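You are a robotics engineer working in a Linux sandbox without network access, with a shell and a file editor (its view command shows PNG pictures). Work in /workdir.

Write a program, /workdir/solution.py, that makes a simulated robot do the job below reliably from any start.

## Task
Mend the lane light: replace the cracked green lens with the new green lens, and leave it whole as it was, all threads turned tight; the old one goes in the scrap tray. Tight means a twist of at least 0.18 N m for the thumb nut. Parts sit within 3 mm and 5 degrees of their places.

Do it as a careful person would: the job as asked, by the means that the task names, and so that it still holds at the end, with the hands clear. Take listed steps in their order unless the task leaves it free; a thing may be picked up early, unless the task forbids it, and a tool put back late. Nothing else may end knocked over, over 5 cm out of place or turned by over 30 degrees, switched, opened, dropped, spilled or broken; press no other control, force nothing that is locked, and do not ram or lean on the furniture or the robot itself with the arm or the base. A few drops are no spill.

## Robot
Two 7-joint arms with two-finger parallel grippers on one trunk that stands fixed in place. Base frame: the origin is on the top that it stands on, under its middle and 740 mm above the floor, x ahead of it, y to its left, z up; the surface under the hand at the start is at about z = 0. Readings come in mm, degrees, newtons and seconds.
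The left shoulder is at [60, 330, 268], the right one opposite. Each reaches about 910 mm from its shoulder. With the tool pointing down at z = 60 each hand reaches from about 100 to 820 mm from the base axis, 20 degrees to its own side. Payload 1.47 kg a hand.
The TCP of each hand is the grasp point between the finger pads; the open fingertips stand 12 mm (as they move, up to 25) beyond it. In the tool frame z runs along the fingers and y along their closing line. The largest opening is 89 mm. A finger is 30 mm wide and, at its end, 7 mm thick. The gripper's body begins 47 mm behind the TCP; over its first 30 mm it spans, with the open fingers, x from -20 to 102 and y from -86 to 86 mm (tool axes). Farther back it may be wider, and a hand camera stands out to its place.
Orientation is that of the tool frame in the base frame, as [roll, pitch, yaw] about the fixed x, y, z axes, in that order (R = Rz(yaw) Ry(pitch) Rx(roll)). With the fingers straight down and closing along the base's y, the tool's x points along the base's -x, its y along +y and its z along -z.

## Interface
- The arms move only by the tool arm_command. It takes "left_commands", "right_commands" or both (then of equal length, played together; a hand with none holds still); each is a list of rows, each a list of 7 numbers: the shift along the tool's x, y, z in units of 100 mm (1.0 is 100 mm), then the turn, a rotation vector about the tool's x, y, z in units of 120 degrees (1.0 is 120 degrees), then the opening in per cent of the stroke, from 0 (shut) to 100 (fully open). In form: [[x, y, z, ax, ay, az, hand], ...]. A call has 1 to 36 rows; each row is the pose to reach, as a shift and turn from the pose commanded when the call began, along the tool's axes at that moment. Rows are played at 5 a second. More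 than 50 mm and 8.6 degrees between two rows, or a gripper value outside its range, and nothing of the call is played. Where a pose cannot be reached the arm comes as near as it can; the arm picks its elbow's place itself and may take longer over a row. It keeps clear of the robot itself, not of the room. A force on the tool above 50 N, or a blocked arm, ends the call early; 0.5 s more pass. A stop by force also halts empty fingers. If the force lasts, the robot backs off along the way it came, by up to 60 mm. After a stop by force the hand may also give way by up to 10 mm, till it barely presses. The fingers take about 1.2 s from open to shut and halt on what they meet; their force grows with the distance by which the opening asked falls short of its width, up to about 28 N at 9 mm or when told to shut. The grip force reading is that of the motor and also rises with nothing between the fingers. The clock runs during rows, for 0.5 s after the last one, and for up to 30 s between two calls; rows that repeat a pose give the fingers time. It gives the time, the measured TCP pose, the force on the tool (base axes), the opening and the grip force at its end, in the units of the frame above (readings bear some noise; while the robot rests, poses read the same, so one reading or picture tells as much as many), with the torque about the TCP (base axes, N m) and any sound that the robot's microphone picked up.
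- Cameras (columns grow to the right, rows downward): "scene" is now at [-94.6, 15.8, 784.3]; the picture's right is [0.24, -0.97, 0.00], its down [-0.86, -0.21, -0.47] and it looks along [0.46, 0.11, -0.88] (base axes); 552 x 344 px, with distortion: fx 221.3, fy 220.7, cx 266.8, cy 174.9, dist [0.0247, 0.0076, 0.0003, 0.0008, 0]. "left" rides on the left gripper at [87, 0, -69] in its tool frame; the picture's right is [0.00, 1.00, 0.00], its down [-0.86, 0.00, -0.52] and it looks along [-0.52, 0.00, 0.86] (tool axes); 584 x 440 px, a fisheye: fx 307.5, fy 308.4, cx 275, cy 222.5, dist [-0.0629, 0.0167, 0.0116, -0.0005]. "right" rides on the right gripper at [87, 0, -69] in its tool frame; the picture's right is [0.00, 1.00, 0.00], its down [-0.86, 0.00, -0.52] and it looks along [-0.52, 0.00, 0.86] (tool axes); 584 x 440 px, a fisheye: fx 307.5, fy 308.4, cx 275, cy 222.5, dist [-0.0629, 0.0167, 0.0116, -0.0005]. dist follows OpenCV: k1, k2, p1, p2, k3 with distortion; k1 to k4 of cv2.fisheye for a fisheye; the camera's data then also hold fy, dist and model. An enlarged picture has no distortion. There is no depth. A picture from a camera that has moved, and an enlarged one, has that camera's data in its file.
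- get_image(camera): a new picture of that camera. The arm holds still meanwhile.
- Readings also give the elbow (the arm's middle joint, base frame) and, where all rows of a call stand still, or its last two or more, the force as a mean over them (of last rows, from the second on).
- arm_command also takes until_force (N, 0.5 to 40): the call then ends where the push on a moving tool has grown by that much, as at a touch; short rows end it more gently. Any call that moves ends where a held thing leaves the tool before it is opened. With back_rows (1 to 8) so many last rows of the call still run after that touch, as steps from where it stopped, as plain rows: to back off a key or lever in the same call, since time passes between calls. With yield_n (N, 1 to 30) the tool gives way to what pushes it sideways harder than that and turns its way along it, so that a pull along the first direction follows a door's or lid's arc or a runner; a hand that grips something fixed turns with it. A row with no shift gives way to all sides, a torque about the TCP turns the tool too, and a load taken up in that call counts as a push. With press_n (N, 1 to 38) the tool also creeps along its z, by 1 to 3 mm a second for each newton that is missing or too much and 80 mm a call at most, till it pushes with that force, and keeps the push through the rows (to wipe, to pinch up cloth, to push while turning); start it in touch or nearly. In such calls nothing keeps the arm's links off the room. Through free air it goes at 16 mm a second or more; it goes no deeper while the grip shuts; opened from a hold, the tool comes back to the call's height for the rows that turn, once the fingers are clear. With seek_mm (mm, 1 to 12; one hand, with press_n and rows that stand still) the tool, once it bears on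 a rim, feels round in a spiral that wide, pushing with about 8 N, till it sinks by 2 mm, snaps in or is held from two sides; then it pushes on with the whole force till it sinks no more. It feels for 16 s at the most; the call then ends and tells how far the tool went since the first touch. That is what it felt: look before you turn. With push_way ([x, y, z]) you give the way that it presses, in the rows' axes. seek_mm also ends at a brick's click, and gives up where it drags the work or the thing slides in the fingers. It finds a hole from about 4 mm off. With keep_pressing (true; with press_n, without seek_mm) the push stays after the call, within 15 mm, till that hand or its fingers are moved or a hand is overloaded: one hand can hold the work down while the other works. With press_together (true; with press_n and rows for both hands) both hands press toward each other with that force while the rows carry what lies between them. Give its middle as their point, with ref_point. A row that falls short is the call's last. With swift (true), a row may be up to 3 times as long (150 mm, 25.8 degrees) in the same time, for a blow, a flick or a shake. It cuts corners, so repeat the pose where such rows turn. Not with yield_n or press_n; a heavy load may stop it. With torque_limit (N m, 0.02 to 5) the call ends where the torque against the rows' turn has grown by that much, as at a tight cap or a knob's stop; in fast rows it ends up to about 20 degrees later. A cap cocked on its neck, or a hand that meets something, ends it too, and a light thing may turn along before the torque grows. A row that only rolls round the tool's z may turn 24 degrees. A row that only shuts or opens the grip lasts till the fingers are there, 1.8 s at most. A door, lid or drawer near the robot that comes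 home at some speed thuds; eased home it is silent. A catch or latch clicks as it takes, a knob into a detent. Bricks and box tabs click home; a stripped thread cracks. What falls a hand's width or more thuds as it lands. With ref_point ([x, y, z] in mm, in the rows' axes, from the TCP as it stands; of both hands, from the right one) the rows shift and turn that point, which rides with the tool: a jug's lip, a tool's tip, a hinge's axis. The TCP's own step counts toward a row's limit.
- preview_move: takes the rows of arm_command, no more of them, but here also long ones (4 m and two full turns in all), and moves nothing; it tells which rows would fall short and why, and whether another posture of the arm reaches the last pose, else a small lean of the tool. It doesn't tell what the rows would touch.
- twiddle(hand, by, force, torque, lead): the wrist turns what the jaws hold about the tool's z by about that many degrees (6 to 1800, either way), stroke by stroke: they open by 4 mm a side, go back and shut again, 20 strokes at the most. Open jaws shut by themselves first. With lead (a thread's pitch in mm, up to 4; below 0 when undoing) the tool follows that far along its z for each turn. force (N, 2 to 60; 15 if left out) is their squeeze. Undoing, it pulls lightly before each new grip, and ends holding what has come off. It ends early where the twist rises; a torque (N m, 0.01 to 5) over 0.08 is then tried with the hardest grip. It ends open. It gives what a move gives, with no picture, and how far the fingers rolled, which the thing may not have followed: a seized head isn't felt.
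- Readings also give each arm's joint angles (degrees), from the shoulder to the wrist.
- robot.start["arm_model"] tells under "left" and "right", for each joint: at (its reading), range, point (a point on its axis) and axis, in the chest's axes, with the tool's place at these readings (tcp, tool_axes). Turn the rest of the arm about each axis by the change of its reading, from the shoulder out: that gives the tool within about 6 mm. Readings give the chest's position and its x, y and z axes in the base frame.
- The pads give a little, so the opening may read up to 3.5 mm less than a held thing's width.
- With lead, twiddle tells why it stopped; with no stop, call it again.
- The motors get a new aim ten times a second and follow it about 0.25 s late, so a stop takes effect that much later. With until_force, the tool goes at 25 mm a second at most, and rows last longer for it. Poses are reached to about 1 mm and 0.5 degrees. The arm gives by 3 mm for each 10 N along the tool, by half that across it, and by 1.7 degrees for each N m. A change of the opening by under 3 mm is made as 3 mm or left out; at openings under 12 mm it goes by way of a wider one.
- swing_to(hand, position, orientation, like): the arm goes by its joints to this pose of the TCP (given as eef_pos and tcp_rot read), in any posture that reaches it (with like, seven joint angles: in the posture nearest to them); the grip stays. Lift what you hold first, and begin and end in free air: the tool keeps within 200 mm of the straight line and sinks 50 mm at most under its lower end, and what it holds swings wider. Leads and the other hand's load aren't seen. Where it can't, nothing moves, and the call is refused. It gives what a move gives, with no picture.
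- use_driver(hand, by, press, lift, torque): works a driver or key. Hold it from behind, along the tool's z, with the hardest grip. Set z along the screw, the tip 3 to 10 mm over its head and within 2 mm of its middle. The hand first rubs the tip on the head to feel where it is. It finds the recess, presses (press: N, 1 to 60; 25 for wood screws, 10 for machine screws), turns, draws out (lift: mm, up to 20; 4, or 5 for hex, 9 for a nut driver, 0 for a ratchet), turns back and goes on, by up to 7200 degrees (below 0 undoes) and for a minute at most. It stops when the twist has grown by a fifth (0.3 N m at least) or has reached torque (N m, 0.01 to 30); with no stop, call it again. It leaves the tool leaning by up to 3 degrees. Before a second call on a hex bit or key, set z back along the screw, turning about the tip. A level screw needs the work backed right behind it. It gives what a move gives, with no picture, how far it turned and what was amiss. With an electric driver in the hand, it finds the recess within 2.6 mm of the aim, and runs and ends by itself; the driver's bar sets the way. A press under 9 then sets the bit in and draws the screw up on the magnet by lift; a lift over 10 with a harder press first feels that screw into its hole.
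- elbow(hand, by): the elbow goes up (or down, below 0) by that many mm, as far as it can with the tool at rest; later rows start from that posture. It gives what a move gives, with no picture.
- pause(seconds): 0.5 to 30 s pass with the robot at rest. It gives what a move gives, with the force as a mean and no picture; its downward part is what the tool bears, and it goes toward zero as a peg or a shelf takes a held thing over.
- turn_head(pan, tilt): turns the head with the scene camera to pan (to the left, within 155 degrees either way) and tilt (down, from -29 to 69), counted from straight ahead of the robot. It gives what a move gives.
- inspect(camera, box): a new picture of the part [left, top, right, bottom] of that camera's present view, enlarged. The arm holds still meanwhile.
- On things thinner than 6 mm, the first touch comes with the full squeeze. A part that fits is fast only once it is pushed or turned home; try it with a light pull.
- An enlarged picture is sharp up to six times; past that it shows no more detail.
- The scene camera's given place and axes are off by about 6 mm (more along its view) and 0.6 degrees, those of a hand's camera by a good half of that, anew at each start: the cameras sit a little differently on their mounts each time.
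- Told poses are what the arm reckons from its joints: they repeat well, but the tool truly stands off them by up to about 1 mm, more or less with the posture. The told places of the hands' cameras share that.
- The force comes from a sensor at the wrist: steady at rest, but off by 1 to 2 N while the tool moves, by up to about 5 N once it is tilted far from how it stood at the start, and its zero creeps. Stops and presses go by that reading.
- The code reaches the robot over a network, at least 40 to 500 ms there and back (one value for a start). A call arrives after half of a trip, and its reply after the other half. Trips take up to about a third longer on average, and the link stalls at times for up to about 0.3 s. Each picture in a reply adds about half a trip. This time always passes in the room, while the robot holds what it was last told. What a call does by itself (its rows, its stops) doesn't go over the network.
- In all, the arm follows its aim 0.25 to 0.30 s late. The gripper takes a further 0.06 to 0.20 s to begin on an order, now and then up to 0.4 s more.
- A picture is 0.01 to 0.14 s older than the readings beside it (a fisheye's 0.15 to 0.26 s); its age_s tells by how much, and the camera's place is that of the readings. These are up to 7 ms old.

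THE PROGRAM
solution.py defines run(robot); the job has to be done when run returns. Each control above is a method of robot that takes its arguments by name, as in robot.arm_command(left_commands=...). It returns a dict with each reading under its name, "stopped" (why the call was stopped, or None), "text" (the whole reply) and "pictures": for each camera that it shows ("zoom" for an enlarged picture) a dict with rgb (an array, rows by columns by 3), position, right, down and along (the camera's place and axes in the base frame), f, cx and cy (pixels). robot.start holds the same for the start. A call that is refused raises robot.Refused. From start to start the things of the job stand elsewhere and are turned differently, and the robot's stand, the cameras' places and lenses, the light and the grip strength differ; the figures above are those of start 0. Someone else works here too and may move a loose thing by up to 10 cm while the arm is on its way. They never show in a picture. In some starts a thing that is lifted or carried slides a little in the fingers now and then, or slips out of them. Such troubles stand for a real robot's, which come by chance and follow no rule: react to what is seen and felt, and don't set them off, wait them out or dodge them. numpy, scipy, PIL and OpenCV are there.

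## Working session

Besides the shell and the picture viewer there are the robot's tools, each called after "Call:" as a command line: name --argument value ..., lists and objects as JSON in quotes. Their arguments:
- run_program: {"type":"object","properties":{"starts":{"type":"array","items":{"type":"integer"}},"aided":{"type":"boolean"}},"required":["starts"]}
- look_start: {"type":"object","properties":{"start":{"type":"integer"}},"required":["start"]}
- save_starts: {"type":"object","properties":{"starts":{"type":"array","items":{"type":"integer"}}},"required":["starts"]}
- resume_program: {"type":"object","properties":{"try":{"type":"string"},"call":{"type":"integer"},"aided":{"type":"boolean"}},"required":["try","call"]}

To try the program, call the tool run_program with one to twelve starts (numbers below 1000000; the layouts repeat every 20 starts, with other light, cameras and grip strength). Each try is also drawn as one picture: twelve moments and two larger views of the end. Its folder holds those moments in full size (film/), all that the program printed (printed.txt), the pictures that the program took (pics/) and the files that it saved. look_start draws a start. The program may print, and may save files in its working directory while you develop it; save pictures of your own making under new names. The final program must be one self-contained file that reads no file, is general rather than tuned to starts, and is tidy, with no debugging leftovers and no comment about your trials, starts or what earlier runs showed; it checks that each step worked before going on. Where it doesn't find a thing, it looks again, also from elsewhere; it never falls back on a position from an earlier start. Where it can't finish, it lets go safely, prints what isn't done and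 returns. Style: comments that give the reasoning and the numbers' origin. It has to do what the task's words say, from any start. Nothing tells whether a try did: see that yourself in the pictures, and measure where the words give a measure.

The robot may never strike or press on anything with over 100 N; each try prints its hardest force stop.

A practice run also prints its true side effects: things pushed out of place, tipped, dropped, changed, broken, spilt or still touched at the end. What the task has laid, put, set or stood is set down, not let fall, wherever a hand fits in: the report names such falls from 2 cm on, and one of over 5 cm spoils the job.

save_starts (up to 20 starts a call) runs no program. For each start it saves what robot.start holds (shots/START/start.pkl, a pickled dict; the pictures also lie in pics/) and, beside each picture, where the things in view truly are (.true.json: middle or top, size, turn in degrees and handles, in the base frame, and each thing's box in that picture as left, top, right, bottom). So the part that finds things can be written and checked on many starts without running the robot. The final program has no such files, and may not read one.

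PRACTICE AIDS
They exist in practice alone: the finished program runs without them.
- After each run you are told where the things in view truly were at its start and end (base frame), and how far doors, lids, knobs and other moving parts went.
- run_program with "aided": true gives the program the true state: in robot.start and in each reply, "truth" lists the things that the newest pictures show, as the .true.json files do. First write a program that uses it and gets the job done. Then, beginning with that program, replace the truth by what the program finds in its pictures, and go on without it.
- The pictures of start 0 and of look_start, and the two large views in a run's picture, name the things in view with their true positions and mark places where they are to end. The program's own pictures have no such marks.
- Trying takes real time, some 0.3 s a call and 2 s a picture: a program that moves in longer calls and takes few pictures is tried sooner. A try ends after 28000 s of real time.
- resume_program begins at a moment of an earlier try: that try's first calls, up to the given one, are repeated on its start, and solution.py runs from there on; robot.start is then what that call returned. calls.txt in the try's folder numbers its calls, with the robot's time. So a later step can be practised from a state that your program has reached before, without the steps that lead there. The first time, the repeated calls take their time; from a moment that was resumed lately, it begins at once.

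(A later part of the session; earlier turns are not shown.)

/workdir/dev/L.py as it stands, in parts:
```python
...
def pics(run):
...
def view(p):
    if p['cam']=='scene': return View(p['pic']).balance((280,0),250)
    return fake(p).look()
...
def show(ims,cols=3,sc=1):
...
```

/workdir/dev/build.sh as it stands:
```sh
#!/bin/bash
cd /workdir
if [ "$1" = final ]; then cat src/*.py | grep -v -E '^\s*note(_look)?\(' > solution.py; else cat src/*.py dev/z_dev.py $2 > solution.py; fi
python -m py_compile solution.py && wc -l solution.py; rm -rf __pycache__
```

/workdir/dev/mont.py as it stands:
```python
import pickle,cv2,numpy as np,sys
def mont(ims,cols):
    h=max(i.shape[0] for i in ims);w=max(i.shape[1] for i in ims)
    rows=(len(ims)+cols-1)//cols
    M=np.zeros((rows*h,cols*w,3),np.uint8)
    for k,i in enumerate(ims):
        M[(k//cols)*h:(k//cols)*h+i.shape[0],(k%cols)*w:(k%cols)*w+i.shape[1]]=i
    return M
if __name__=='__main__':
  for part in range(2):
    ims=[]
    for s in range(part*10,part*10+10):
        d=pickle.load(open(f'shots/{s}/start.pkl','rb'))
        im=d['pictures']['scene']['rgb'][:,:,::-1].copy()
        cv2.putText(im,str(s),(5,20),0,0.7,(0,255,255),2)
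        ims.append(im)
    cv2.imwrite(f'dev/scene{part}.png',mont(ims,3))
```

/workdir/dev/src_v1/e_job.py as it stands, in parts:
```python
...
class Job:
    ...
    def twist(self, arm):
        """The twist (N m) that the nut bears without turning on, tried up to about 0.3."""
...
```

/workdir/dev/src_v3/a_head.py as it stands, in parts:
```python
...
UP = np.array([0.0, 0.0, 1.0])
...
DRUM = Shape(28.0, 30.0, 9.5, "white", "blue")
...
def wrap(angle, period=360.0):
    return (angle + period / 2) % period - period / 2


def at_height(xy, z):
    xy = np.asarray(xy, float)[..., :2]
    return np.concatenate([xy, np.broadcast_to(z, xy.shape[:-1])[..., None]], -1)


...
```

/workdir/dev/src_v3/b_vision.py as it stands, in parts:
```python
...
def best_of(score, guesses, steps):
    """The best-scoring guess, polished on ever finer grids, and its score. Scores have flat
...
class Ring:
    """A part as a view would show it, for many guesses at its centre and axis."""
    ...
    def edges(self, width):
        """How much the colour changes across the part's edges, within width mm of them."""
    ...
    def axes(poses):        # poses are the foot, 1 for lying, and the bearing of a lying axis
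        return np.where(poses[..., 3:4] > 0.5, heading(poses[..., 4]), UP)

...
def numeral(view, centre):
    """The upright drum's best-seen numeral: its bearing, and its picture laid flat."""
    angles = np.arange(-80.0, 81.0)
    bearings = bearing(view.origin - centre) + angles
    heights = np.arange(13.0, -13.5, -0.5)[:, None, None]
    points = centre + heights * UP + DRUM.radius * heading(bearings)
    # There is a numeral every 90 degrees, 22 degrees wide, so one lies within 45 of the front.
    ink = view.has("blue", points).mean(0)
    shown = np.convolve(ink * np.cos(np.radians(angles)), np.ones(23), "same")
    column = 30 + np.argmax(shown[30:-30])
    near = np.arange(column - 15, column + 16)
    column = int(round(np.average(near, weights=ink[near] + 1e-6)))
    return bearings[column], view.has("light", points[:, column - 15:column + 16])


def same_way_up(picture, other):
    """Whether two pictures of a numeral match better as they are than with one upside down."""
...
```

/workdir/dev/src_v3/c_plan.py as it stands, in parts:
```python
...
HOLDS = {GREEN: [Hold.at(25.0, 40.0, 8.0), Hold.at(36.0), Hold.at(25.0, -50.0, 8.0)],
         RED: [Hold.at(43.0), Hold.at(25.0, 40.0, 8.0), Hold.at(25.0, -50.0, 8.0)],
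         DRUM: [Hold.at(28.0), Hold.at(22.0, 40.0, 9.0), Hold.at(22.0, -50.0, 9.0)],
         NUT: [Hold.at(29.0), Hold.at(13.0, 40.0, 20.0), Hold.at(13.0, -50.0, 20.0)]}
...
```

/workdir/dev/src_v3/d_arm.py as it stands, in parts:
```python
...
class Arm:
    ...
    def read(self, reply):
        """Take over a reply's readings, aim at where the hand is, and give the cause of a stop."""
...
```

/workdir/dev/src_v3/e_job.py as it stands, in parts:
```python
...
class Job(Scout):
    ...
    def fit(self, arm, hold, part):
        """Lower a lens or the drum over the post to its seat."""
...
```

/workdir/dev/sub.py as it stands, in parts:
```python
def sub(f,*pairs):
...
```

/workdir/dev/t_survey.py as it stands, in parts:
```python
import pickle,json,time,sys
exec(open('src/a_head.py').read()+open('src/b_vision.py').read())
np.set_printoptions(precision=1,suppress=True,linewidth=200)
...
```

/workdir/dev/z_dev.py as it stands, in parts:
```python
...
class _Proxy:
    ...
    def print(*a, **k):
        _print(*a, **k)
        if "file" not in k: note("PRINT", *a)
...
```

```bash
cd /workdir && sed -n 1,330p src/e_job.py
```

```text
# ---------------------------------------------------------------------------------------------
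# Finding things.
# ---------------------------------------------------------------------------------------------

TABLE = grid(np.arange(-50.0, 800.0, 4.0), np.arange(-750.0, 750.0, 4.0))       # all in reach


class Scout:
    """Moves the head and the hands about, and keeps the room up to date with what they see."""

    def __init__(self, robot, parts):
        self.robot = robot
        self.arms = [Arm(robot, "left"), Arm(robot, "right")]
        self.room = Room([arm.chain.shoulder for arm in self.arms], parts)
        self.head_error = np.zeros(3)

    def nearest_arms(self, *places):
        return sorted(self.arms, key=lambda arm: max(length(arm.chain.shoulder[:2] - xy[:2])
                                                     for xy in places))

    def park(self, but=None):
        for arm in self.arms:
            if arm is not but:
                arm.park(self.room)

    def hover(self, arm, hold, foot, above, ease, yaws=YAWS):
        """Bring the hand above a place, at the easiest yaw at which the robot can go on down."""
        for index in np.argsort(-ease)[:12]:
            if ease[index] <= 0:
                break
            self.park(but=arm)
            tcp, turn = hold.pose(foot, yaws[index])
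            if arm.fly(self.room, tcp + above * UP, turn) and arm.reaches(tcp):
                if arm.tcp[2] > tcp[2] + above + 2:
                    arm.move(tcp + above * UP, step=25.0)
                return yaws[index]
        raise Mishap(f"the {arm.side} hand finds no free way down")

    def look_down(self, arms, xy, height, yaws=YAWS, lean=0.0):
        """The view from above a place, by the first arm that gets there: a list of one or none."""
        hold, foot = Hold.at(0.0, lean), at_height(xy, height)
        for arm in arms:
            try:
                ease = self.room.ease(arm.chain, hold, foot, yaws, arm.gap)
                self.hover(arm, hold, foot, 0.0, ease, yaws)
                return [arm.look()]
            except Mishap:
                continue
        return []

    def all_views(self, near=None):
        """Ever more views of the table: of a likely place, the head's, the hands' outward."""
        if near is not None:
            yield from self.look_down(self.nearest_arms(near), near, CRUISE[1])
        self.park()
        self.robot.turn_head(pan=0, tilt=62)
        picture = self.robot.get_image(camera="scene")["pictures"]["scene"]
        yield View(picture, self.head_error).balance((280.0, 0.0), 250.0)
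        for reach, facing, angle in grid((280.0, 430.0), (180.0, 0.0), (35.0, -35.0, 0.0)):
            xy, yaws = reach * heading(angle), angle + facing + np.arange(-30.0, 31.0, 10.0)
            yield from self.look_down(self.nearest_arms(xy), xy, CRUISE[-1], yaws)

    def find(self, name, finder, sure):
        for view in self.all_views():
            pose, score = finder(view, TABLE[::3])
            note(name, pose, score)
            if score > sure:
                return pose
        raise Mishap(f"the {name} is nowhere to be seen")

    def calibrate(self, arm, xy):
        """Find the post and the hand camera's error together: seen from all sides, the nut
        has to be in one place. The error alone would spoil a fit that has 0.8 mm of play."""
        seat, sights = self.room.stack_top() - NUT.height, []
        for yaws, height, lean in ((YAWS[:6], 295, 0), (YAWS[12:18], 295, 0), (YAWS[24:30], 295, 0),
                                   (YAWS, 400, 0), (YAWS, 305, HOLDS[GREEN][0].lean)):
            for view in self.look_down([arm], xy, height, yaws, lean):
                if not sights:      # from here a lens on the table looks just like the nut
                    xy, _ = find_light(view, patch(xy, 48, 3))
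                foot, _, score = find_ring(view, NUT, at_height(patch(xy, 21, 3), seat))
                note("nut", foot, score)
                if score > 0.7:
                    sights.append((view.origin, foot + NUT.middle * UP - view.origin, arm.turn))
                    xy = foot[:2]

        def misses(guess, chosen):
            error, found = guess[2:], []
            for origin, ray, turn in chosen:
                shift, way = turn @ error[:3], spin(turn @ error[3:]) @ ray
                found.extend((origin + shift + way * (ray[2] - shift[2]) / way[2])[:2] - guess[:2])
            # Each over its usual size: 0.4 mm for the arm's pose, 4 mm and 0.35 deg for the mount.
            return np.concatenate([np.array(found) / 0.4, error[:3] / 4.0, error[3:] / 0.35])

        for chosen in [*itertools.combinations(sights, 5), *itertools.combinations(sights, 4)]:
            fit = least_squares(misses, [*xy, *np.zeros(6)], args=[chosen])
            note("calib", arm.side, fit.x, fit.fun[:-6] * 0.4)
            if np.abs(fit.fun).max() < 4:
                arm.post, arm.camera_error = fit.x[:2], fit.x[2:]
                self.room.light = arm.post
                return

    def find_post(self):
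        for view in self.all_views():
            xy, score = find_light(view, TABLE)
            note("light", xy, score)
            if score > 0.15:
                for arm in self.nearest_arms(xy)[::-1]:
                    self.calibrate(arm, xy)
            if self.room.light is not None:
                if view.picture.get("model") != "fisheye":      # the post gives the head's error too
                    self.head_error = at_height(self.room.light - xy, 0.0)
                return
        raise Mishap("the light is nowhere to be seen")

    def sight_tray(self, view):
        """Look whether the tray is where it was, and say so. A view of part of it fits many
        poses, so another pose has to fit clearly better."""
        pose, score = find_tray(view, patch(self.room.tray, 140, 7))
        note("tray close", pose, score, tray_score(view, self.room.tray[None])[0])
        if score < max(0.55, tray_score(view, self.room.tray[None])[0] + 0.1):
            return True
        self.room.tray = pose
        return False

    def sight(self, view, part, places, sure=0.6):
        """Look for a part among these places; note where it is, or that it is lost."""
        feet = self.room.resting_points(part, places, view.origin)
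        foot, axis, score = find_ring(view, part.shape, feet, part.fallen or part.lies)
        note("sight", part.name, foot, axis, score)
        part.place = "lost" if foot is None else self.room.place_of(foot)
        if part.place == "post" or part.place == "tray" and part.shape is GREEN:
            sure *= 0.78        # the post hides some of its face, and the tray tints that red
        if score < sure:
            part.place = "lost"
            return False
        part.foot = foot
        part.axis = -axis if axis @ part.axis < -0.5 else axis      # from here both ends look alike
        return True

    def search(self, part):
        """Find a part, near where it was or anywhere. Each find is checked from close by, where
        the right thing scores 0.85 or so and others stay under 0.7."""
        last = part.foot
        for view in self.all_views(last):
            for places in [TABLE] if last is None else [patch(last, 160, 4), TABLE]:
                if self.sight(view, part, places):
                    part.place = "lost"
                    for close in self.look_down(self.nearest_arms(part.foot), part.foot, CRUISE[0]):
                        if self.sight(close, part, patch(part.foot, 40, 4), sure=0.72):
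                            return
        raise Mishap(f"the {part.name} is nowhere to be seen")


# ---------------------------------------------------------------------------------------------
# The job.
# ---------------------------------------------------------------------------------------------

# The task asks for 0.18 N m. The margin covers the wrist sensor's noise and the thread's settling.
TIGHT = 0.28


class Job(Scout):
    """The steps of the repair."""

    def __init__(self, robot):
        self.new = Part("new lens", GREEN, BASE_TOP, "lost")
        self.old = Part("cracked lens", GREEN, BASE_TOP)
        self.red = Part("red lens", RED, self.old.seat + GREEN.height)
        self.drum = Part("number drum", DRUM, self.red.seat + RED.height)
        self.nut = Part("thumb nut", NUT, self.drum.seat + DRUM.height)
        super().__init__(robot, [self.new, self.old, self.red, self.drum, self.nut])
        self.grip = self.arms[0], None      # the arm at work, and the hold to leave its part with
        self.numeral = None                 # the bearing and picture of the drum's numeral at first

    def steps(self):
        yield "find the light and what is round it", self.survey
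        for verb, part, goal in (("take off", self.nut, "table"), ("take off", self.drum, "table"),
                                 ("take off", self.red, "table"), ("scrap", self.old, "tray"),
                                 ("fit", self.new, "post"), ("fit", self.red, "post"),
                                 ("fit", self.drum, "post"), ("screw on", self.nut, "post")):
            yield f"{verb} the {part.name}", functools.partial(self.bring, part, goal)
        yield "take the hands away", self.park

    def survey(self):
        room = self.room
        self.find_post()
        for part in (self.old, self.red, self.drum, self.nut):
            part.foot = at_height(room.light, part.seat)
        room.leaflet = self.find("leaflet", find_leaflet, 0.72)
        room.tray = self.find("tray", find_tray, 0.55)
        self.search(self.new)
        for view in self.look_down(self.nearest_arms(room.tray), room.tray, CRUISE[0]):
            self.sight_tray(view)

    # Choosing how to carry a part

    def ease(self, arm, hold, part, place, feet, yaws=YAWS):
        """How well the arm takes or leaves the part at a place, for each foot and yaw."""
        ease = self.room.ease(arm.chain, hold, feet, yaws, part.shape.opening, [part, place])
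        if place == "post" and (arm.post is None or hold is not HOLDS[part.shape][0]):
            return np.minimum(ease, -1.0)
        return ease

    def stand_up_ease(self, part, feet, bearings):
        """How well the part could be stood up, lying there with its upper end toward these."""
        return np.max([self.ease(arm, hold.tipped(part.shape), part, "table", feet,
                                 bearings + 180.0 * (hold.lean > 0))
                       for arm in self.arms for hold in HOLDS[part.shape] if hold.lean], axis=0)

    def route(self, part, goal):
        """The arm, the two holds, the place and the spot for the next carry: to the goal if one
        grip does it, else to a free spot from which another grip or the other arm can go on."""
        last, foot = "post", at_height(self.room.light, part.seat)
        if goal == "tray":
            last, foot = "tray", at_height(self.room.tray, TRAY_FLOOR)
        spots = self.room.free_spots(part)

        def at_spots(arm, hold):
            return self.ease(arm, hold, part, "table", spots, YAWS[::3]).max(1)

        def at_last(arm, hold):
            return self.ease(arm, hold, part, last, foot).max()

        usual = HOLDS[part.shape][0]
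        onward = np.max([np.minimum(at_spots(arm, usual), at_last(arm, usual))
                         for arm in self.arms], axis=0)
        if not part.upright:
            onward = np.minimum(onward, self.stand_up_ease(part, spots, YAWS[::3]).max(1))
        direct, indirect = [], []
        for (take, leave), arm in itertools.product(part.holds(), self.nearest_arms(part.foot, foot)):
            start = self.ease(arm, take, part, part.place, part.foot, part.yaws(take)).max()
            if take is leave and not part.upright:
                start /= 5      # that only makes room for standing it up
            if goal == "tray" or goal == "post" and part.upright:
                direct.append((min(start, at_last(arm, leave)), arm, take, leave, goal, foot))
            there = np.minimum(at_spots(arm, leave), onward)
            if np.any(there > 0):
                spot = spots[first_good(there, 0.8)]
                indirect.append((min(start, there.max()), arm, take, leave, "table", spot))
        ways = direct + indirect
        note("ways", np.array([way[0] for way in ways]), len(direct))
        return ways[first_good(np.array([way[0] for way in ways]), 0.5)][1:]

    # Carrying it

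    def bring(self, part, goal):
        """Carry a part to the table, the tray or the post, whatever goes wrong on the way.
        A part that merely fell there is taken up again and put there properly."""
        troubled = False
        for _ in range(24):
            if part.place == "lost" and not troubled:
                self.search(part)
            try:
                if troubled:
                    self.empty_hand(part)
                    troubled = False
                    continue
                self.carry(part, *self.route(part, goal))
                if part.place == goal:
                    return
            except (Mishap, self.robot.Refused) as trouble:
                print(f"The {part.name}: {trouble}.")
                troubled = True
        if goal == "post" or part.place != goal:
            raise Mishap(f"the {part.name} could not be brought to the {goal}")

    def carry(self, part, arm, take, leave, place, foot):
        note("route", part.name, arm.side, take.lean, leave.lean, place, foot)
        self.grip = arm, leave
        self.take(arm, take, part, place)
        if place != "post":
            self.set_down(arm, leave, part, place, foot)
        elif part is self.nut:
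            self.screw_on(arm, leave)
        else:
            self.fit(arm, leave, part)

    def empty_hand(self, part):
        """Get the hand clear after a mishap. A part that it still has is stood on the table,
        so that it can be taken squarely again."""
        arm, hold = self.grip
        arm.read(self.robot.pause(seconds=1.5))     # empty fingers need 1.2 s to shut
        if not arm.holding:
            if part.place == "hand":
                part.place, part.foot, part.axis, part.fallen = "lost", arm.tcp, UP, True
                part.turned += arm.yaw
            arm.fingers(arm.opening or part.shape.opening)
        arm.rise(CRUISE[0], until_force=25)
        if arm.holding:
            spots = self.room.free_spots(part)
            ease = self.ease(arm, hold, part, "table", spots, YAWS[::3]).max(1)
            self.set_down(arm, hold, part, "table", spots[first_good(ease, 0.8)])

    def take(self, arm, hold, part, bound_for):
        """Grip a part and lift it clear. One that is loose is looked at just before."""
        on_post = part.place == "post"
        foot, axis, yaws = part.foot, part.axis, part.yaws(hold)
        if on_post:
            foot = part.foot = at_height(arm.post, foot[2])
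        ease = self.ease(arm, hold, part, part.place, foot, yaws)
        if part is self.drum and bound_for == "post":   # the yaw here fixes the one at the post
            seat = at_height(arm.post, part.seat)
            ease = np.minimum(ease, self.ease(arm, hold, part, "post", seat, yaws - part.turned))
        arm.fingers(part.shape.opening)
        yaw = self.hover(arm, hold, foot, 50.0 if on_post else 95.0, ease, yaws)
        if not on_post:
            if not self.sight(arm.look(), part, patch(foot, 40, 4)):
                raise Mishap("it is not where it was")
            if length(part.foot - foot) > 12 or part.axis @ axis < 0.9:
                raise Mishap("it has moved")
            yaw = min(part.yaws(hold), key=lambda other: abs(wrap(other - yaw)))
            arm.move(*hold.pose(part.foot + 50 * UP, yaw))
        part.place = "lost"     # till the fingers are known to have it
        tcp, turn = hold.pose(part.foot, yaw)
        if arm.feel(tcp, turn, step=5.0, until_force=6):
            if arm.tcp[2] > tcp[2] + 6:
                raise Mishap("the fingers met something on their way down")
            arm.move(arm.tcp + 2 * UP)      # that low, it is only what the part stands on
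        if part is self.nut and on_post:
            self.unscrew(arm, hold)
        if part is self.drum and self.numeral is None:
            self.numeral = numeral(arm.look(), foot + DRUM.middle * UP)
        arm.fingers(0.0)
        by_faces = abs(part.axis @ arm.turn[:, 1]) > 0.5
        if abs(arm.gap - (part.shape.height if by_faces else 2 * part.shape.radius)) > 4.5:
            raise Mishap("it is not between the fingers")
        arm.load = part.shape
        part.place, part.axis, part.turned = "hand", arm.turn.T @ part.axis, part.turned - arm.yaw
```

```bash
cd /workdir && sed -n 331,700p src/e_job.py; cat dev/z_dev.py; cat dev/sub.py; cat dev/t_num.py
```

```text
        arm.rise(CRUISE[0], step=20.0)

    def let_go(self, arm, part, place, foot):
        part.place, part.foot = place, foot
        part.axis, part.turned = arm.turn @ part.axis, part.turned + arm.yaw
        arm.fingers(part.shape.opening)
        arm.rise(CRUISE[0])

    def set_down(self, arm, hold, part, place, foot):
        """Lower a part till it touches the table or the tray's floor, and let go of it."""
        for _ in range(4):
            ease = self.ease(arm, hold, part, place, foot)
            axes = hand_turn(YAWS, hold.lean) @ part.axis
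            if abs(axes[0, 2]) < 0.5:       # it is laid down so that it can be stood up next
                onward = self.stand_up_ease(part, foot, bearing(axes))
                ease = np.minimum(ease, np.maximum(onward, ease / 100))
            yaw = self.hover(arm, hold, foot, 95.0 if place == "tray" else 60.0, ease)
            if place != "tray" or self.sight_tray(arm.look()):
                break
            foot = at_height(self.room.tray, TRAY_FLOOR)
        else:
            raise Mishap("the tray is not where it was")
        tcp, _ = hold.pose(foot, yaw)
        touched = arm.feel(tcp - 15 * UP, until_force=4)
        note("set down", arm.tcp - tcp)
        if not touched or arm.tcp[2] > tcp[2] + 12:
            self.room.taken.append(foot)
            raise Mishap("it did not come down on a free place")
        self.let_go(arm, part, place, foot)

    @staticmethod
    def check_way_up(arm, part, right):
        part.fallen, part.axis = False, arm.turn.T @ (UP if right else -UP)
        if not right:
            raise Mishap("it is upside down")

    def true_hold(self, arm, hold, part):
        """The hold as it is by the hand's camera, for the part may have slid or turned. Changes
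        within the picture's own error (2.5 mm, 2.5 degrees) are left to the post's cone."""
        view = arm.look()
        meant = arm.tcp + arm.turn @ hold.foot + part.shape.middle * UP
        centre, score = find_held(view, part.shape, meant, arm.turn)
        note("held", arm.turn.T @ (centre - meant), score)
        if score < 0.6 or np.abs(centre - meant).max() < 2.5:
            centre = meant
        if part is self.drum:
            seen, picture = numeral(view, centre)
            if part.fallen:
                self.check_way_up(arm, part, same_way_up(picture, self.numeral[1]))
            slip = wrap(seen - self.numeral[0] - part.turned - arm.yaw, 90.0)
            note("drum slip", slip)
            if abs(slip) > 2.5:
                part.turned += slip
        return Hold(hold.lean, hold.foot + arm.turn.T @ (centre - meant))

    def fit(self, arm, hold, part):
        """Lower a lens or the drum over the post to its seat."""
        seat, above = at_height(arm.post, part.seat), STUD_TOP + 15 - part.seat
        yaws = np.array([-part.turned]) if part is self.drum else YAWS
        yaw = self.hover(arm, hold, seat, above, self.ease(arm, hold, part, "post", seat, yaws), yaws)
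        hold = self.true_hold(arm, hold, part)
        tcp, turn = hold.pose(seat, -part.turned if part is self.drum else yaw)
        arm.move(tcp + above * UP, turn)
        # The post's cone centres the bore; the hand gives way to it.
        arm.move(tcp + (CONE_TOP + 4 - part.seat) * UP, step=5.0, until_force=6)
        arm.feel(tcp + (CONE_FOOT - 8 - part.seat) * UP, step=2.0, until_force=20, yield_n=2.5)
        note("cone", arm.tcp - tcp)
        touched = arm.feel(at_height(arm.tcp, tcp[2] - 10), until_force=10, yield_n=2.5)
        note("seat", arm.tcp - tcp)
        if not touched or arm.tcp[2] > tcp[2] + 8:
            raise Mishap("it does not go down to its seat")
        self.let_go(arm, part, "post", seat)

    # The thumb nut

    def unscrew(self, arm, hold):
        """Undo the nut till the hand holds it free. The hand drifts, so it is centred anew."""
        foot = self.nut.foot
        for _ in range(8):
            _, rolled = arm.twiddle(-1800, 0.6)
            if arm.opening == 0:
                arm.rise(arm.tcp[2] + 12, step=3.0, until_force=12)
                return
            foot = at_height(foot, min(foot[2] + rolled / 360, self.nut.seat + THREAD))
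            arm.move(*hold.pose(foot, arm.yaw))
        raise Mishap("it does not come off its thread")

    def screw_on(self, arm, hold):
        """Feel the nut onto the start of its thread, run it down and turn it tight."""
        nut = self.nut
        foot = at_height(arm.post, nut.seat + THREAD)
        above = STUD_TOP - foot[2]
        yaw = self.hover(arm, hold, foot, above + 15, self.ease(arm, hold, nut, "post", foot))
        tcp, _ = hold.pose(foot, yaw)
        if nut.fallen:
            top = arm.tcp + arm.turn @ hold.foot + NUT.height * UP
            self.check_way_up(arm, nut, not collar_on_top(arm.look(), top))
        arm.feel(tcp + (above + 2) * UP, step=3.0, until_force=4)
        arm.feel(*arm.aim, press_n=6, seek_mm=5)
        note("nut on", arm.tcp - tcp)
        if abs(arm.tcp[2] - tcp[2]) > 3:
            raise Mishap("it did not find the stud")
        # The fingers open between strokes, so till it is tight, the nut is not sure to be there.
        arm.load, nut.place, nut.foot, nut.axis = None, "lost", foot, UP
        for _ in range(6):
            stopped, rolled = arm.twiddle(1800, TIGHT)
            foot = at_height(foot, max(foot[2] - rolled / 360, nut.seat))
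            arm.move(*hold.pose(foot, arm.yaw))
            if stopped and self.is_tight(arm):
                break
        else:
            raise Mishap("it does not get tight")
        nut.place, nut.foot = "post", foot
        note("final nut", foot[2] - nut.seat)
        if foot[2] > nut.seat + 1.5:        # by the turns it took, it has jammed on the way
            raise Mishap("it is not down on the drum")
        arm.rise(CRUISE[0])

    def is_tight(self, arm):
        """Whether the nut bears the twist. In a firm grip, a degree's roll adds up to 0.2 N m."""
        rest = arm.moment[2]
        arm.fingers(0.0)
        if abs(arm.gap - 2 * NUT.radius) > 4:
            raise Mishap("it is not between the fingers")
        tcp, turn = arm.aim
        for roll in range(1, 15):
            arm.move(tcp, turn @ spin(roll * UP))
            tight = arm.moment[2] - rest >= TIGHT
            note("twist", arm.moment[2] - rest, rest)
            if tight:
                break
        arm.fingers(NUT.opening)
        arm.move(tcp, turn)
        return tight

    def give_up(self):
        """Leave nothing in the hands and take them away, as far as that can be done."""
        arm, _ = self.grip

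        def lower():        # the last resort: onto whatever is below
            if arm.holding:
                arm.feel(at_height(arm.tcp, 0.0), step=15.0, until_force=4)
                arm.fingers(arm.STROKE)

        held = [functools.partial(self.empty_hand, part)
                for part in self.room.parts if part.place == "hand"]
        for action in held + [lower, self.park]:
            try:
                action()
            except (Mishap, self.robot.Refused) as trouble:
                print(f"While letting go: {trouble}.")


def run(robot):
    job = Job(robot)
    steps = list(job.steps())
    try:
        while steps:
            note("==", steps[0][0])
            steps[0][1]()
            steps.pop(0)
        print("Done: the new lens is in, the nut is tight and the cracked lens is in the tray.")
    except (Mishap, robot.Refused) as trouble:
        print(f"Stopped: {trouble}. Not done: " + "; ".join(name for name, _ in steps) + ".")
        job.give_up()


# ---- dev hooks
import time, traceback
np.set_printoptions(precision=2, suppress=True, linewidth=200)
_LOG = open("log.txt", "w")
_T = [0.0]
def note(*a):
    a = [round(float(x), 2) if isinstance(x, (float, np.floating)) else x for x in a]
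    print(f"[{_T[0]:.0f}]", *a, file=_LOG, flush=True)
def note_look(arm, what):
    note("look", what); arm.look()
_print = print
class _Proxy:
    def __init__(s, r):
        s._r = r; s.start = r.start; s.Refused = r.Refused; s.n = 0; s.seen = {}; s.last = r.start; s.pics = []
    def __getattr__(s, name):
        f = getattr(s._r, name)
        def call(**kw):
            s.n += 1
            opts = {k: (np.round(v[-1][:3], 2).tolist() + [round(v[-1][6])] if k.endswith("commands") else np.round(v, 1).tolist() if isinstance(v, list) else v) for k, v in kw.items()}
            try:
                r = f(**kw)
            except s.Refused as e:
                note("  #", s.n, name, opts, "REFUSED", e); raise
            _T[0] = r.get("t", _T[0])
            side = kw.get("hand") or kw.get("camera") or ("left" if "left_commands" in kw else "right")
            msg = ""
            if side + "_eef_pos" in r:
                s.last = r
                msg = f"p {r[side+'_eef_pos']} gap {r[side+'_finger_gap']} F {r[side+'_contact_force']}"
                if name == "swing_to": msg += f" q {r[side+'_joint angles']}"
            if name == "preview_move": msg = r["text"]
            if name == "twiddle": msg += f" rolled {r.get('fingers rolled')}"
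            snd = [l for l in r["text"].split("\n") if "sound" in l or "hear" in l]
            note("  #", s.n, name, opts, msg, "STOP " + r["stopped"] if r.get("stopped") else "", *(["SOUND"] + snd if snd else []))
            if name in ("get_image", "inspect"):
                t = r.get("truth") or []
                t = t["things"] if isinstance(t, dict) else t
                for x in t:
                    v = (x.get("centre", x.get("top")), x["yaw"], x.get("tilt"))
                    if x["name"] == "scrap tray": v = (v[0][:2], v[1])
                    if s.seen.get(x["name"]) != v:
                        note("      truth", x["name"], *v)
                    s.seen[x["name"]] = v
                p = dict(list(r["pictures"].values())[0])
                p["rgb"] = cv2.imencode(".png", p["rgb"])[1]
                s.pics.append(dict(n=s.n, cam=side, pic=p, truth=t, tcp=s.last.get(side + "_eef_pos"), rot=s.last.get(side + "_tcp_rot"), gap=s.last.get(side + "_finger_gap")))
            return r
        return call
_run = run
def run(robot):
    global print
    import pickle
    def print(*a, **k):
        _print(*a, **k)
        if "file" not in k: note("PRINT", *a)
    p = _Proxy(robot)
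    try:
        _run(p)
    except Exception:
        print(traceback.format_exc())
    pickle.dump(p.pics, open("pics.pkl", "wb"))
    _LOG.close()
def sub(f,*pairs):
    f='/workdir/'+f; s=open(f).read()
    for a,b in zip(pairs[::2],pairs[1::2]):
        if isinstance(a,tuple):
            i=s.index(a[0]); j=s.index(a[1],i) if a[1] else len(s); s=s[:i]+b+s[j:]
        else:
            assert s.count(a)==1,(s.count(a),a); s=s.replace(a,b)
    open(f,'w').write(s)
exec(open('/workdir/dev/L.py').read())
out=[]
for d in sorted(glob.glob('runs/01[2-7]*')):
    r=d.split('/')[1]; L=open(d+'/log.txt').read().split('\n')
    if not any('drum slip' in l for l in L): continue
    P=pics(r); post={l.split()[2]:np.array(l.split('[')[2].split(']')[0].split(),float)[:2] for l in L if '] calib' in l}
    i=next(i for i,l in enumerate(L) if 'take off the number' in l)
    ref=next(int(l.split('#')[1].split()[0]) for l in L[i:] if 'get_image' in l)
    i=max(i for i,l in enumerate(L) if 'drum slip' in l)
    n=next(int(l.split('#')[1].split()[0]) for l in L[i::-1] if 'get_image' in l)
    row=[]
    for k in (ref,n):
        p=P[k]; v=view(p)
        if k==ref: c=at_height(post.get(p['cam'],p['tcp']),155.)
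        else:
            c=p['tcp']+p['turn']@HOLDS[DRUM][0].foot+15*UP
            c2,s=find_held(v,DRUM,c,p['turn'])
            if s>.6 and abs(c2-c).max()>2.5: c=c2
        T=p['T']['number drum']
        f=lambda o:Ring(v,DRUM,c+o@p['turn'].T[:2],np.tile(UP,(len(o),1))).edges(0.5)
        o,s=best_of(f,np.zeros((1,2)),(1.,1.))
        row+=[wrap(numeral(v,c)[0]-T['yaw'],90),wrap(numeral(v,c+o[1]*p['turn'][:,1])[0]-T['yaw'],90),wrap(numeral(v,c+o@p['turn'].T[:2])[0]-T['yaw'],90),*o,wrap(numeral(v,c)[0]-bearing(v.origin-c))]
    row=np.array(row); out.append(row[6:9]-row[:3]); print(r,P[ref]['cam'][0],P[n]['cam'][0],row.round(1),T['tilt'])
print(np.std(out,0),np.abs(out).max(0))
```

```bash
cd /workdir && cat > /tmp/ed.py <<'EOF'
exec(open('/workdir/dev/sub.py').read())
sub('src/b_vision.py',
'''    angles = np.arange(-80.0, 81.0)
    bearings =''','''    def fit(shifts):
        return Ring(view, DRUM, centre + shifts * view.axes[:, 0], UP).edges(0.5)

    # 1 mm to the side would read as 2 degrees, so the drum's middle is taken from this picture.
    centre = centre + best_of(fit, np.zeros((1, 1)), [1.0])[0] * view.axes[:, 0]
    angles = np.arange(-80.0, 81.0)
    bearings =''')
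sub('src/e_job.py',
'''        if abs(arm.tcp[2] - tcp[2]) > 3:
''','''        if not -7 < arm.tcp[2] - tcp[2] < 3:    # the push may have slid it up between the pads
''',
'''        for roll in range(1, 15):
''','''        for roll in np.arange(0.5, 14.0, 0.5):
''',
'''"""Whether the nut bears the twist. In a firm grip, a degree's roll adds up to 0.2 N m."""''',
'''"""Whether the nut bears the twist. In a firm grip, half a degree adds up to 0.15 N m."""''')
EOF
python /tmp/ed.py; cat dev/L.py; ls runs/018_start41 runs/018_start41/film; grep -n -E "numeral|drum slip|PRINT|twist" runs/018_start41/log.txt
```

```text
import pickle,json,time,sys,glob,os
os.chdir('/workdir')
exec(''.join(open(f).read() for f in sorted(glob.glob('src/*.py'))))
np.set_printoptions(precision=2,suppress=True,linewidth=200)
sys.path.insert(0,'dev')
from mont import mont
def note(*a): pass
def pics(run):
    P=pickle.load(open(glob.glob(f'runs/{run}/pics.pkl')[0],'rb')); out={}
    err={}; main=None
    for l in open(glob.glob(f'runs/{run}/log.txt')[0]):
        if '] calib' in l: err[l.split()[2] if l.split()[2] in ('left','right') else 'main']=np.array(l.split('[')[2].split(']')[0].split(),float)[2:]
    for p in P:
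        p['pic']['rgb']=cv2.imdecode(p['pic']['rgb'],1); p['T']={x['name']:x for x in p['truth']}
        if p['rot'] is not None:
            p['turn']=Rotation.from_euler('xyz',p['rot'],degrees=True).as_matrix(); p['tcp']=np.array(p['tcp'])
            main=main or p['cam']
        p['err']=err.get(p['cam'],err.get('main',np.zeros(6)) if p['cam']==main else np.zeros(6)); p['run']=run
        out[p['n']]=p
    return out
def view(p):
    if p['cam']=='scene': return View(p['pic']).balance((280,0),250)
    return fake(p).look()
def fake(p):
    from types import SimpleNamespace as N
    a=Arm.__new__(Arm); a.side=p['cam']; a.robot=N(get_image=lambda camera:{'pictures':{camera:p['pic']}})
    a.turn,a.tcp,a.gap,a.camera_error=p['turn'],p['tcp'],p['gap'],p['err']; a.load=a.gap<57 and a.tcp[2]>130
    return a
def show(ims,cols=3,sc=1):
    out=[]
    for im in ims:
        lab=''
        if isinstance(im,tuple): im,lab=im
        if isinstance(im,dict): im,lab=im['pic']['rgb'],f"{im['run']} {im['n']} {lab}"
        im=np.ascontiguousarray(im[:,:,::-1]).astype(np.uint8)
        if sc!=1: im=cv2.resize(im,None,fx=sc,fy=sc,interpolation=cv2.INTER_AREA if sc<1 else cv2.INTER_CUBIC)
        cv2.putText(im,str(lab),(3,14),0,0.45,(0,255,255),1); out.append(im)
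    cv2.imwrite('dev/v.png',mont(out,cols))
runs/018_start41:
calls.txt
film
film.png
log.txt
pics
pics.pkl
printed.txt
solution.py

runs/018_start41/film:
00_0s.png
01_19s.png
02_47s.png
03_58s.png
04_74s.png
05_215s.png
06_325s.png
07_382s.png
08_474s.png
09_559s.png
10_722s.png
11_835s.png
226:[428] PRINT The red lens: it is not between the fingers.
256:[468] PRINT The red lens: it slipped out of the fingers.
322:[548] PRINT The number drum: it slipped out of the fingers.
379:[616] numeral 0.8 0.6
380:[616] drum slip -27.01
414:[823]   # 273 twiddle {'hand': 'left', 'by': 1800, 'force': 20, 'torque': 0.28, 'lead': 1.0} p [310.2, -20.0, 199.5] gap 47.2 F [0.0, 0.0, -0.1] rolled 232.0 STOP the twist at the wrist rose to the torque asked for
418:[826] twist 0.34 0.01
427:[835] PRINT Done: the new lens is in, the nut is tight and the cracked lens is in the tray.
```

```bash
cd /workdir && sed -n 370,392p runs/018_start41/log.txt | cut -c1-170; grep -n get_image runs/018_start41/log.txt | head -20 | cut -c1-80; cat > /tmp/t.py <<'EOF'
exec(open('/workdir/dev/L.py').read())
P=pics('018_start41'); L=open('runs/018_start41/log.txt').read().split('\n')
i=next(i for i,l in enumerate(L) if 'take off the number' in l)
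ref=next(int(l.split('#')[1].split()[0]) for l in L[i:] if 'get_image' in l)
i=max(i for i,l in enumerate(L) if 'drum slip' in l)
n=next(int(l.split('#')[1].split()[0]) for l in L[i::-1] if 'get_image' in l)
show([P[ref],P[n]],2)
EOF
python /tmp/t.py
```

```text
[608]   # 243 arm_command {'left_commands': [0.0, 0.0, 0.0, 0]} p [158.7, -95.8, 28.5] gap 55.2 F [0.0, -0.1, 2.5] 
[612]   # 244 arm_command {'left_commands': [0.0, 0.0, -2.32, 0]} p [159.1, -96.0, 260.3] gap 55.2 F [0.2, 0.0, -0.2] 
[612] fly [24, 41, 41, 24, 41, 41, 24, 41, 41]
[614]   # 245 swing_to {'hand': 'left', 'position': [310.1, -20.4, 260.0], 'like': [54.5, -8.5, -0.0, 120.9, -0.0, 67.6, -72.4], 'orientation': [180.0, 0.0, -126.8]} p [3
[614]   # 246 preview_move {'left_commands': [0.0, -0.0, 0.92, 0]} every row is in reach 
[616]   # 247 arm_command {'left_commands': [0.0, -0.0, 0.33, 0]} p [310.5, -19.9, 227.1] gap 55.2 F [0.2, -0.2, -0.1] 
[616]   # 248 get_image {'camera': 'left'}  
[616] tilt -0.14
[616] held [1.56 0.   1.23] 0.77
[616] numeral 0.8 0.6
[616] drum slip -27.01
[618]   # 249 arm_command {'left_commands': [0.0, 0.0, 0.0, 0]} p [310.5, -20.1, 226.8] gap 55.2 F [0.2, -0.1, 0.1] 
[620]   # 250 arm_command {'left_commands': [0.0, -0.0, 0.27, 0], 'until_force': 6} p [309.8, -20.3, 199.8] gap 55.2 F [0.0, -0.1, -0.1] 
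[622]   # 251 arm_command {'left_commands': [0.0, -0.0, 0.2, 0], 'until_force': 20, 'yield_n': 2.5} p [310.3, -20.1, 180.3] gap 55.2 F [0.3, 0.1, -0.1] 
[622] cone [ 0.22  0.29 12.3 ]
[624]   # 252 arm_command {'left_commands': [-0.0, 0.0, 0.22, 0], 'until_force': 10, 'yield_n': 2.5} p [310.2, -20.1, 168.5] gap 55.2 F [-0.1, 0.2, 1.0] STOP stopped in r
[624] seat [0.12 0.29 0.5 ]
[626]   # 253 arm_command {'left_commands': [0.0, 0.0, 0.0, 80]} p [310.2, -20.2, 168.5] gap 71.2 F [0.0, -0.1, 0.4] 
[627]   # 254 arm_command {'left_commands': [0.0, -0.0, -0.91, 80]} p [310.5, -19.7, 260.0] gap 71.2 F [0.2, 0.0, 0.0] 
[627] == screw on the thumb nut
[627] ways [ 1.19  1.18 -1.   -1.   -1.   -1.    1.19  1.18  1.21  1.18  1.09  1.13] 6
[627] route thumb nut left 0.0 0.0 post [309.35 -20.51 170.  ]
[630]   # 255 arm_command {'left_commands': [0.0, 0.0, 0.0, 52]} p [310.5, -19.8, 259.7] gap 46.4 F [0.1, -0.1, -0.2] 
8:[9]   # 5 get_image {'camera': 'scene'}  
14:[14]   # 9 get_image {'camera': 'left'}  
19:[19]   # 12 get_image {'camera': 'left'}  
24:[21]   # 15 get_image {'camera': 'left'}  
29:[26]   # 18 get_image {'camera': 'left'}  
34:[30]   # 21 get_image {'camera': 'left'}  
44:[39]   # 27 get_image {'camera': 'right'}  
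49:[42]   # 30 get_image {'camera': 'right'}  
54:[47]   # 33 get_image {'camera': 'right'}  
59:[49]   # 36 get_image {'camera': 'right'}  
64:[52]   # 39 get_image {'camera': 'right'}  
71:[58]   # 43 get_image {'camera': 'scene'}  
74:[59]   # 45 get_image {'camera': 'scene'}  
77:[60]   # 47 get_image {'camera': 'scene'}  
83:[65]   # 51 get_image {'camera': 'right'}  
91:[71]   # 56 get_image {'camera': 'left'}  
129:[300]   # 82 get_image {'camera': 'right'}  
177:[367]   # 116 get_image {'camera': 'left'}  
193:[386]   # 125 get_image {'camera': 'right'}  
203:[400]   # 133 get_image {'camera': 'right'}  
```

View /workdir/dev/v.png

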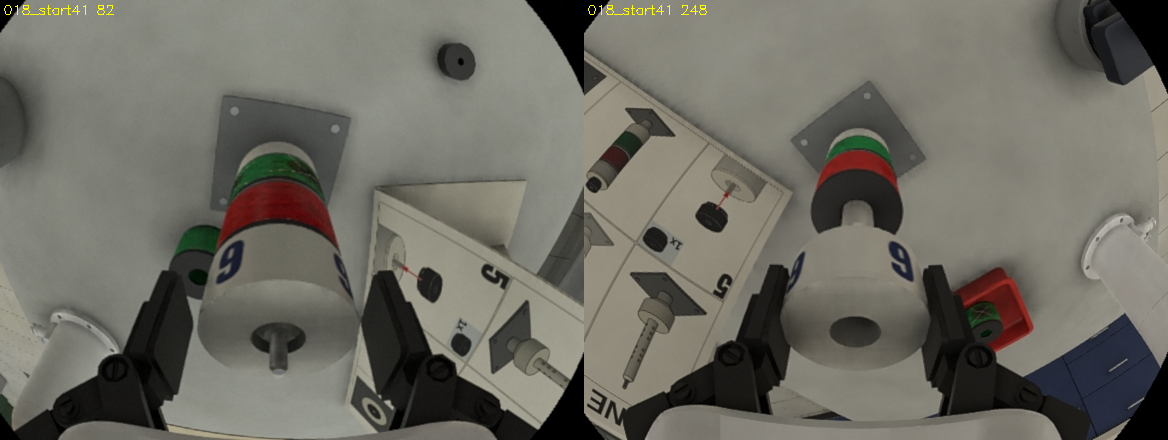

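```bash
cd /workdir && cat > /tmp/t.py <<'EOF'
exec(open('/workdir/dev/L.py').read())
def note(*a):
    if a[0]=='numeral': print(np.round(a[1:],2),end=' ')
for d in sorted(glob.glob('runs/018*')):
    r=d.split('/')[1]; L=open(d+'/log.txt').read().split('\n')
    P=pics(r); post={l.split()[2]:np.array(l.split('[')[2].split(']')[0].split(),float)[:2] for l in L if '] calib' in l}
    i=next(i for i,l in enumerate(L) if 'take off the number' in l)
    ref=next(int(l.split('#')[1].split()[0]) for l in L[i:] if 'get_image' in l)
    i=max(i for i,l in enumerate(L) if 'drum slip' in l)
    n=next(int(l.split('#')[1].split()[0]) for l in L[i::-1] if 'get_image' in l)
    a=numeral(view(P[ref]),at_height(post[P[ref]['cam']],155.)); p=P[n]
    b=numeral(view(p),p['tcp']+p['turn']@HOLDS[DRUM][0].foot+15*UP)
    print(r,round(wrap(b[0]-a[0],90),1),same_way_up(b[1],a[1]),L[i])
EOF
python /tmp/t.py; dev/build.sh dev
```

```text
[0.99 0.81] 018_start40 -0.1 True [474] drum slip -0.1
[0.85 0.49] 018_start41 -28.1 True [616] drum slip -27.01
[0.97 0.73] 018_start42 -13.9 True [548] drum slip -12.49
[0.84 0.51] 018_start43 -1.3 True [554] drum slip -2.78
[0.98 0.83] 018_start44 -0.5 True [455] drum slip -0.7
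[0.99 0.83] 018_start45 -0.3 True [767] drum slip -0.1
[0.96 0.79] 018_start46 -1.6 True [497] drum slip -0.3
[0.95 0.82] 018_start47 1.2 True [484] drum slip -1.41
[0.98 0.54] 018_start48 -1.8 True [479] drum slip -0.73
[0.97 0.45] 018_start49 5.5 True [481] drum slip 3.79
[0.98 0.79] 018_start50 1.5 True [515] drum slip 2.97
[0.98 0.77] 018_start51 -32.9 True [501] drum slip -31.72
1411 solution.py
```

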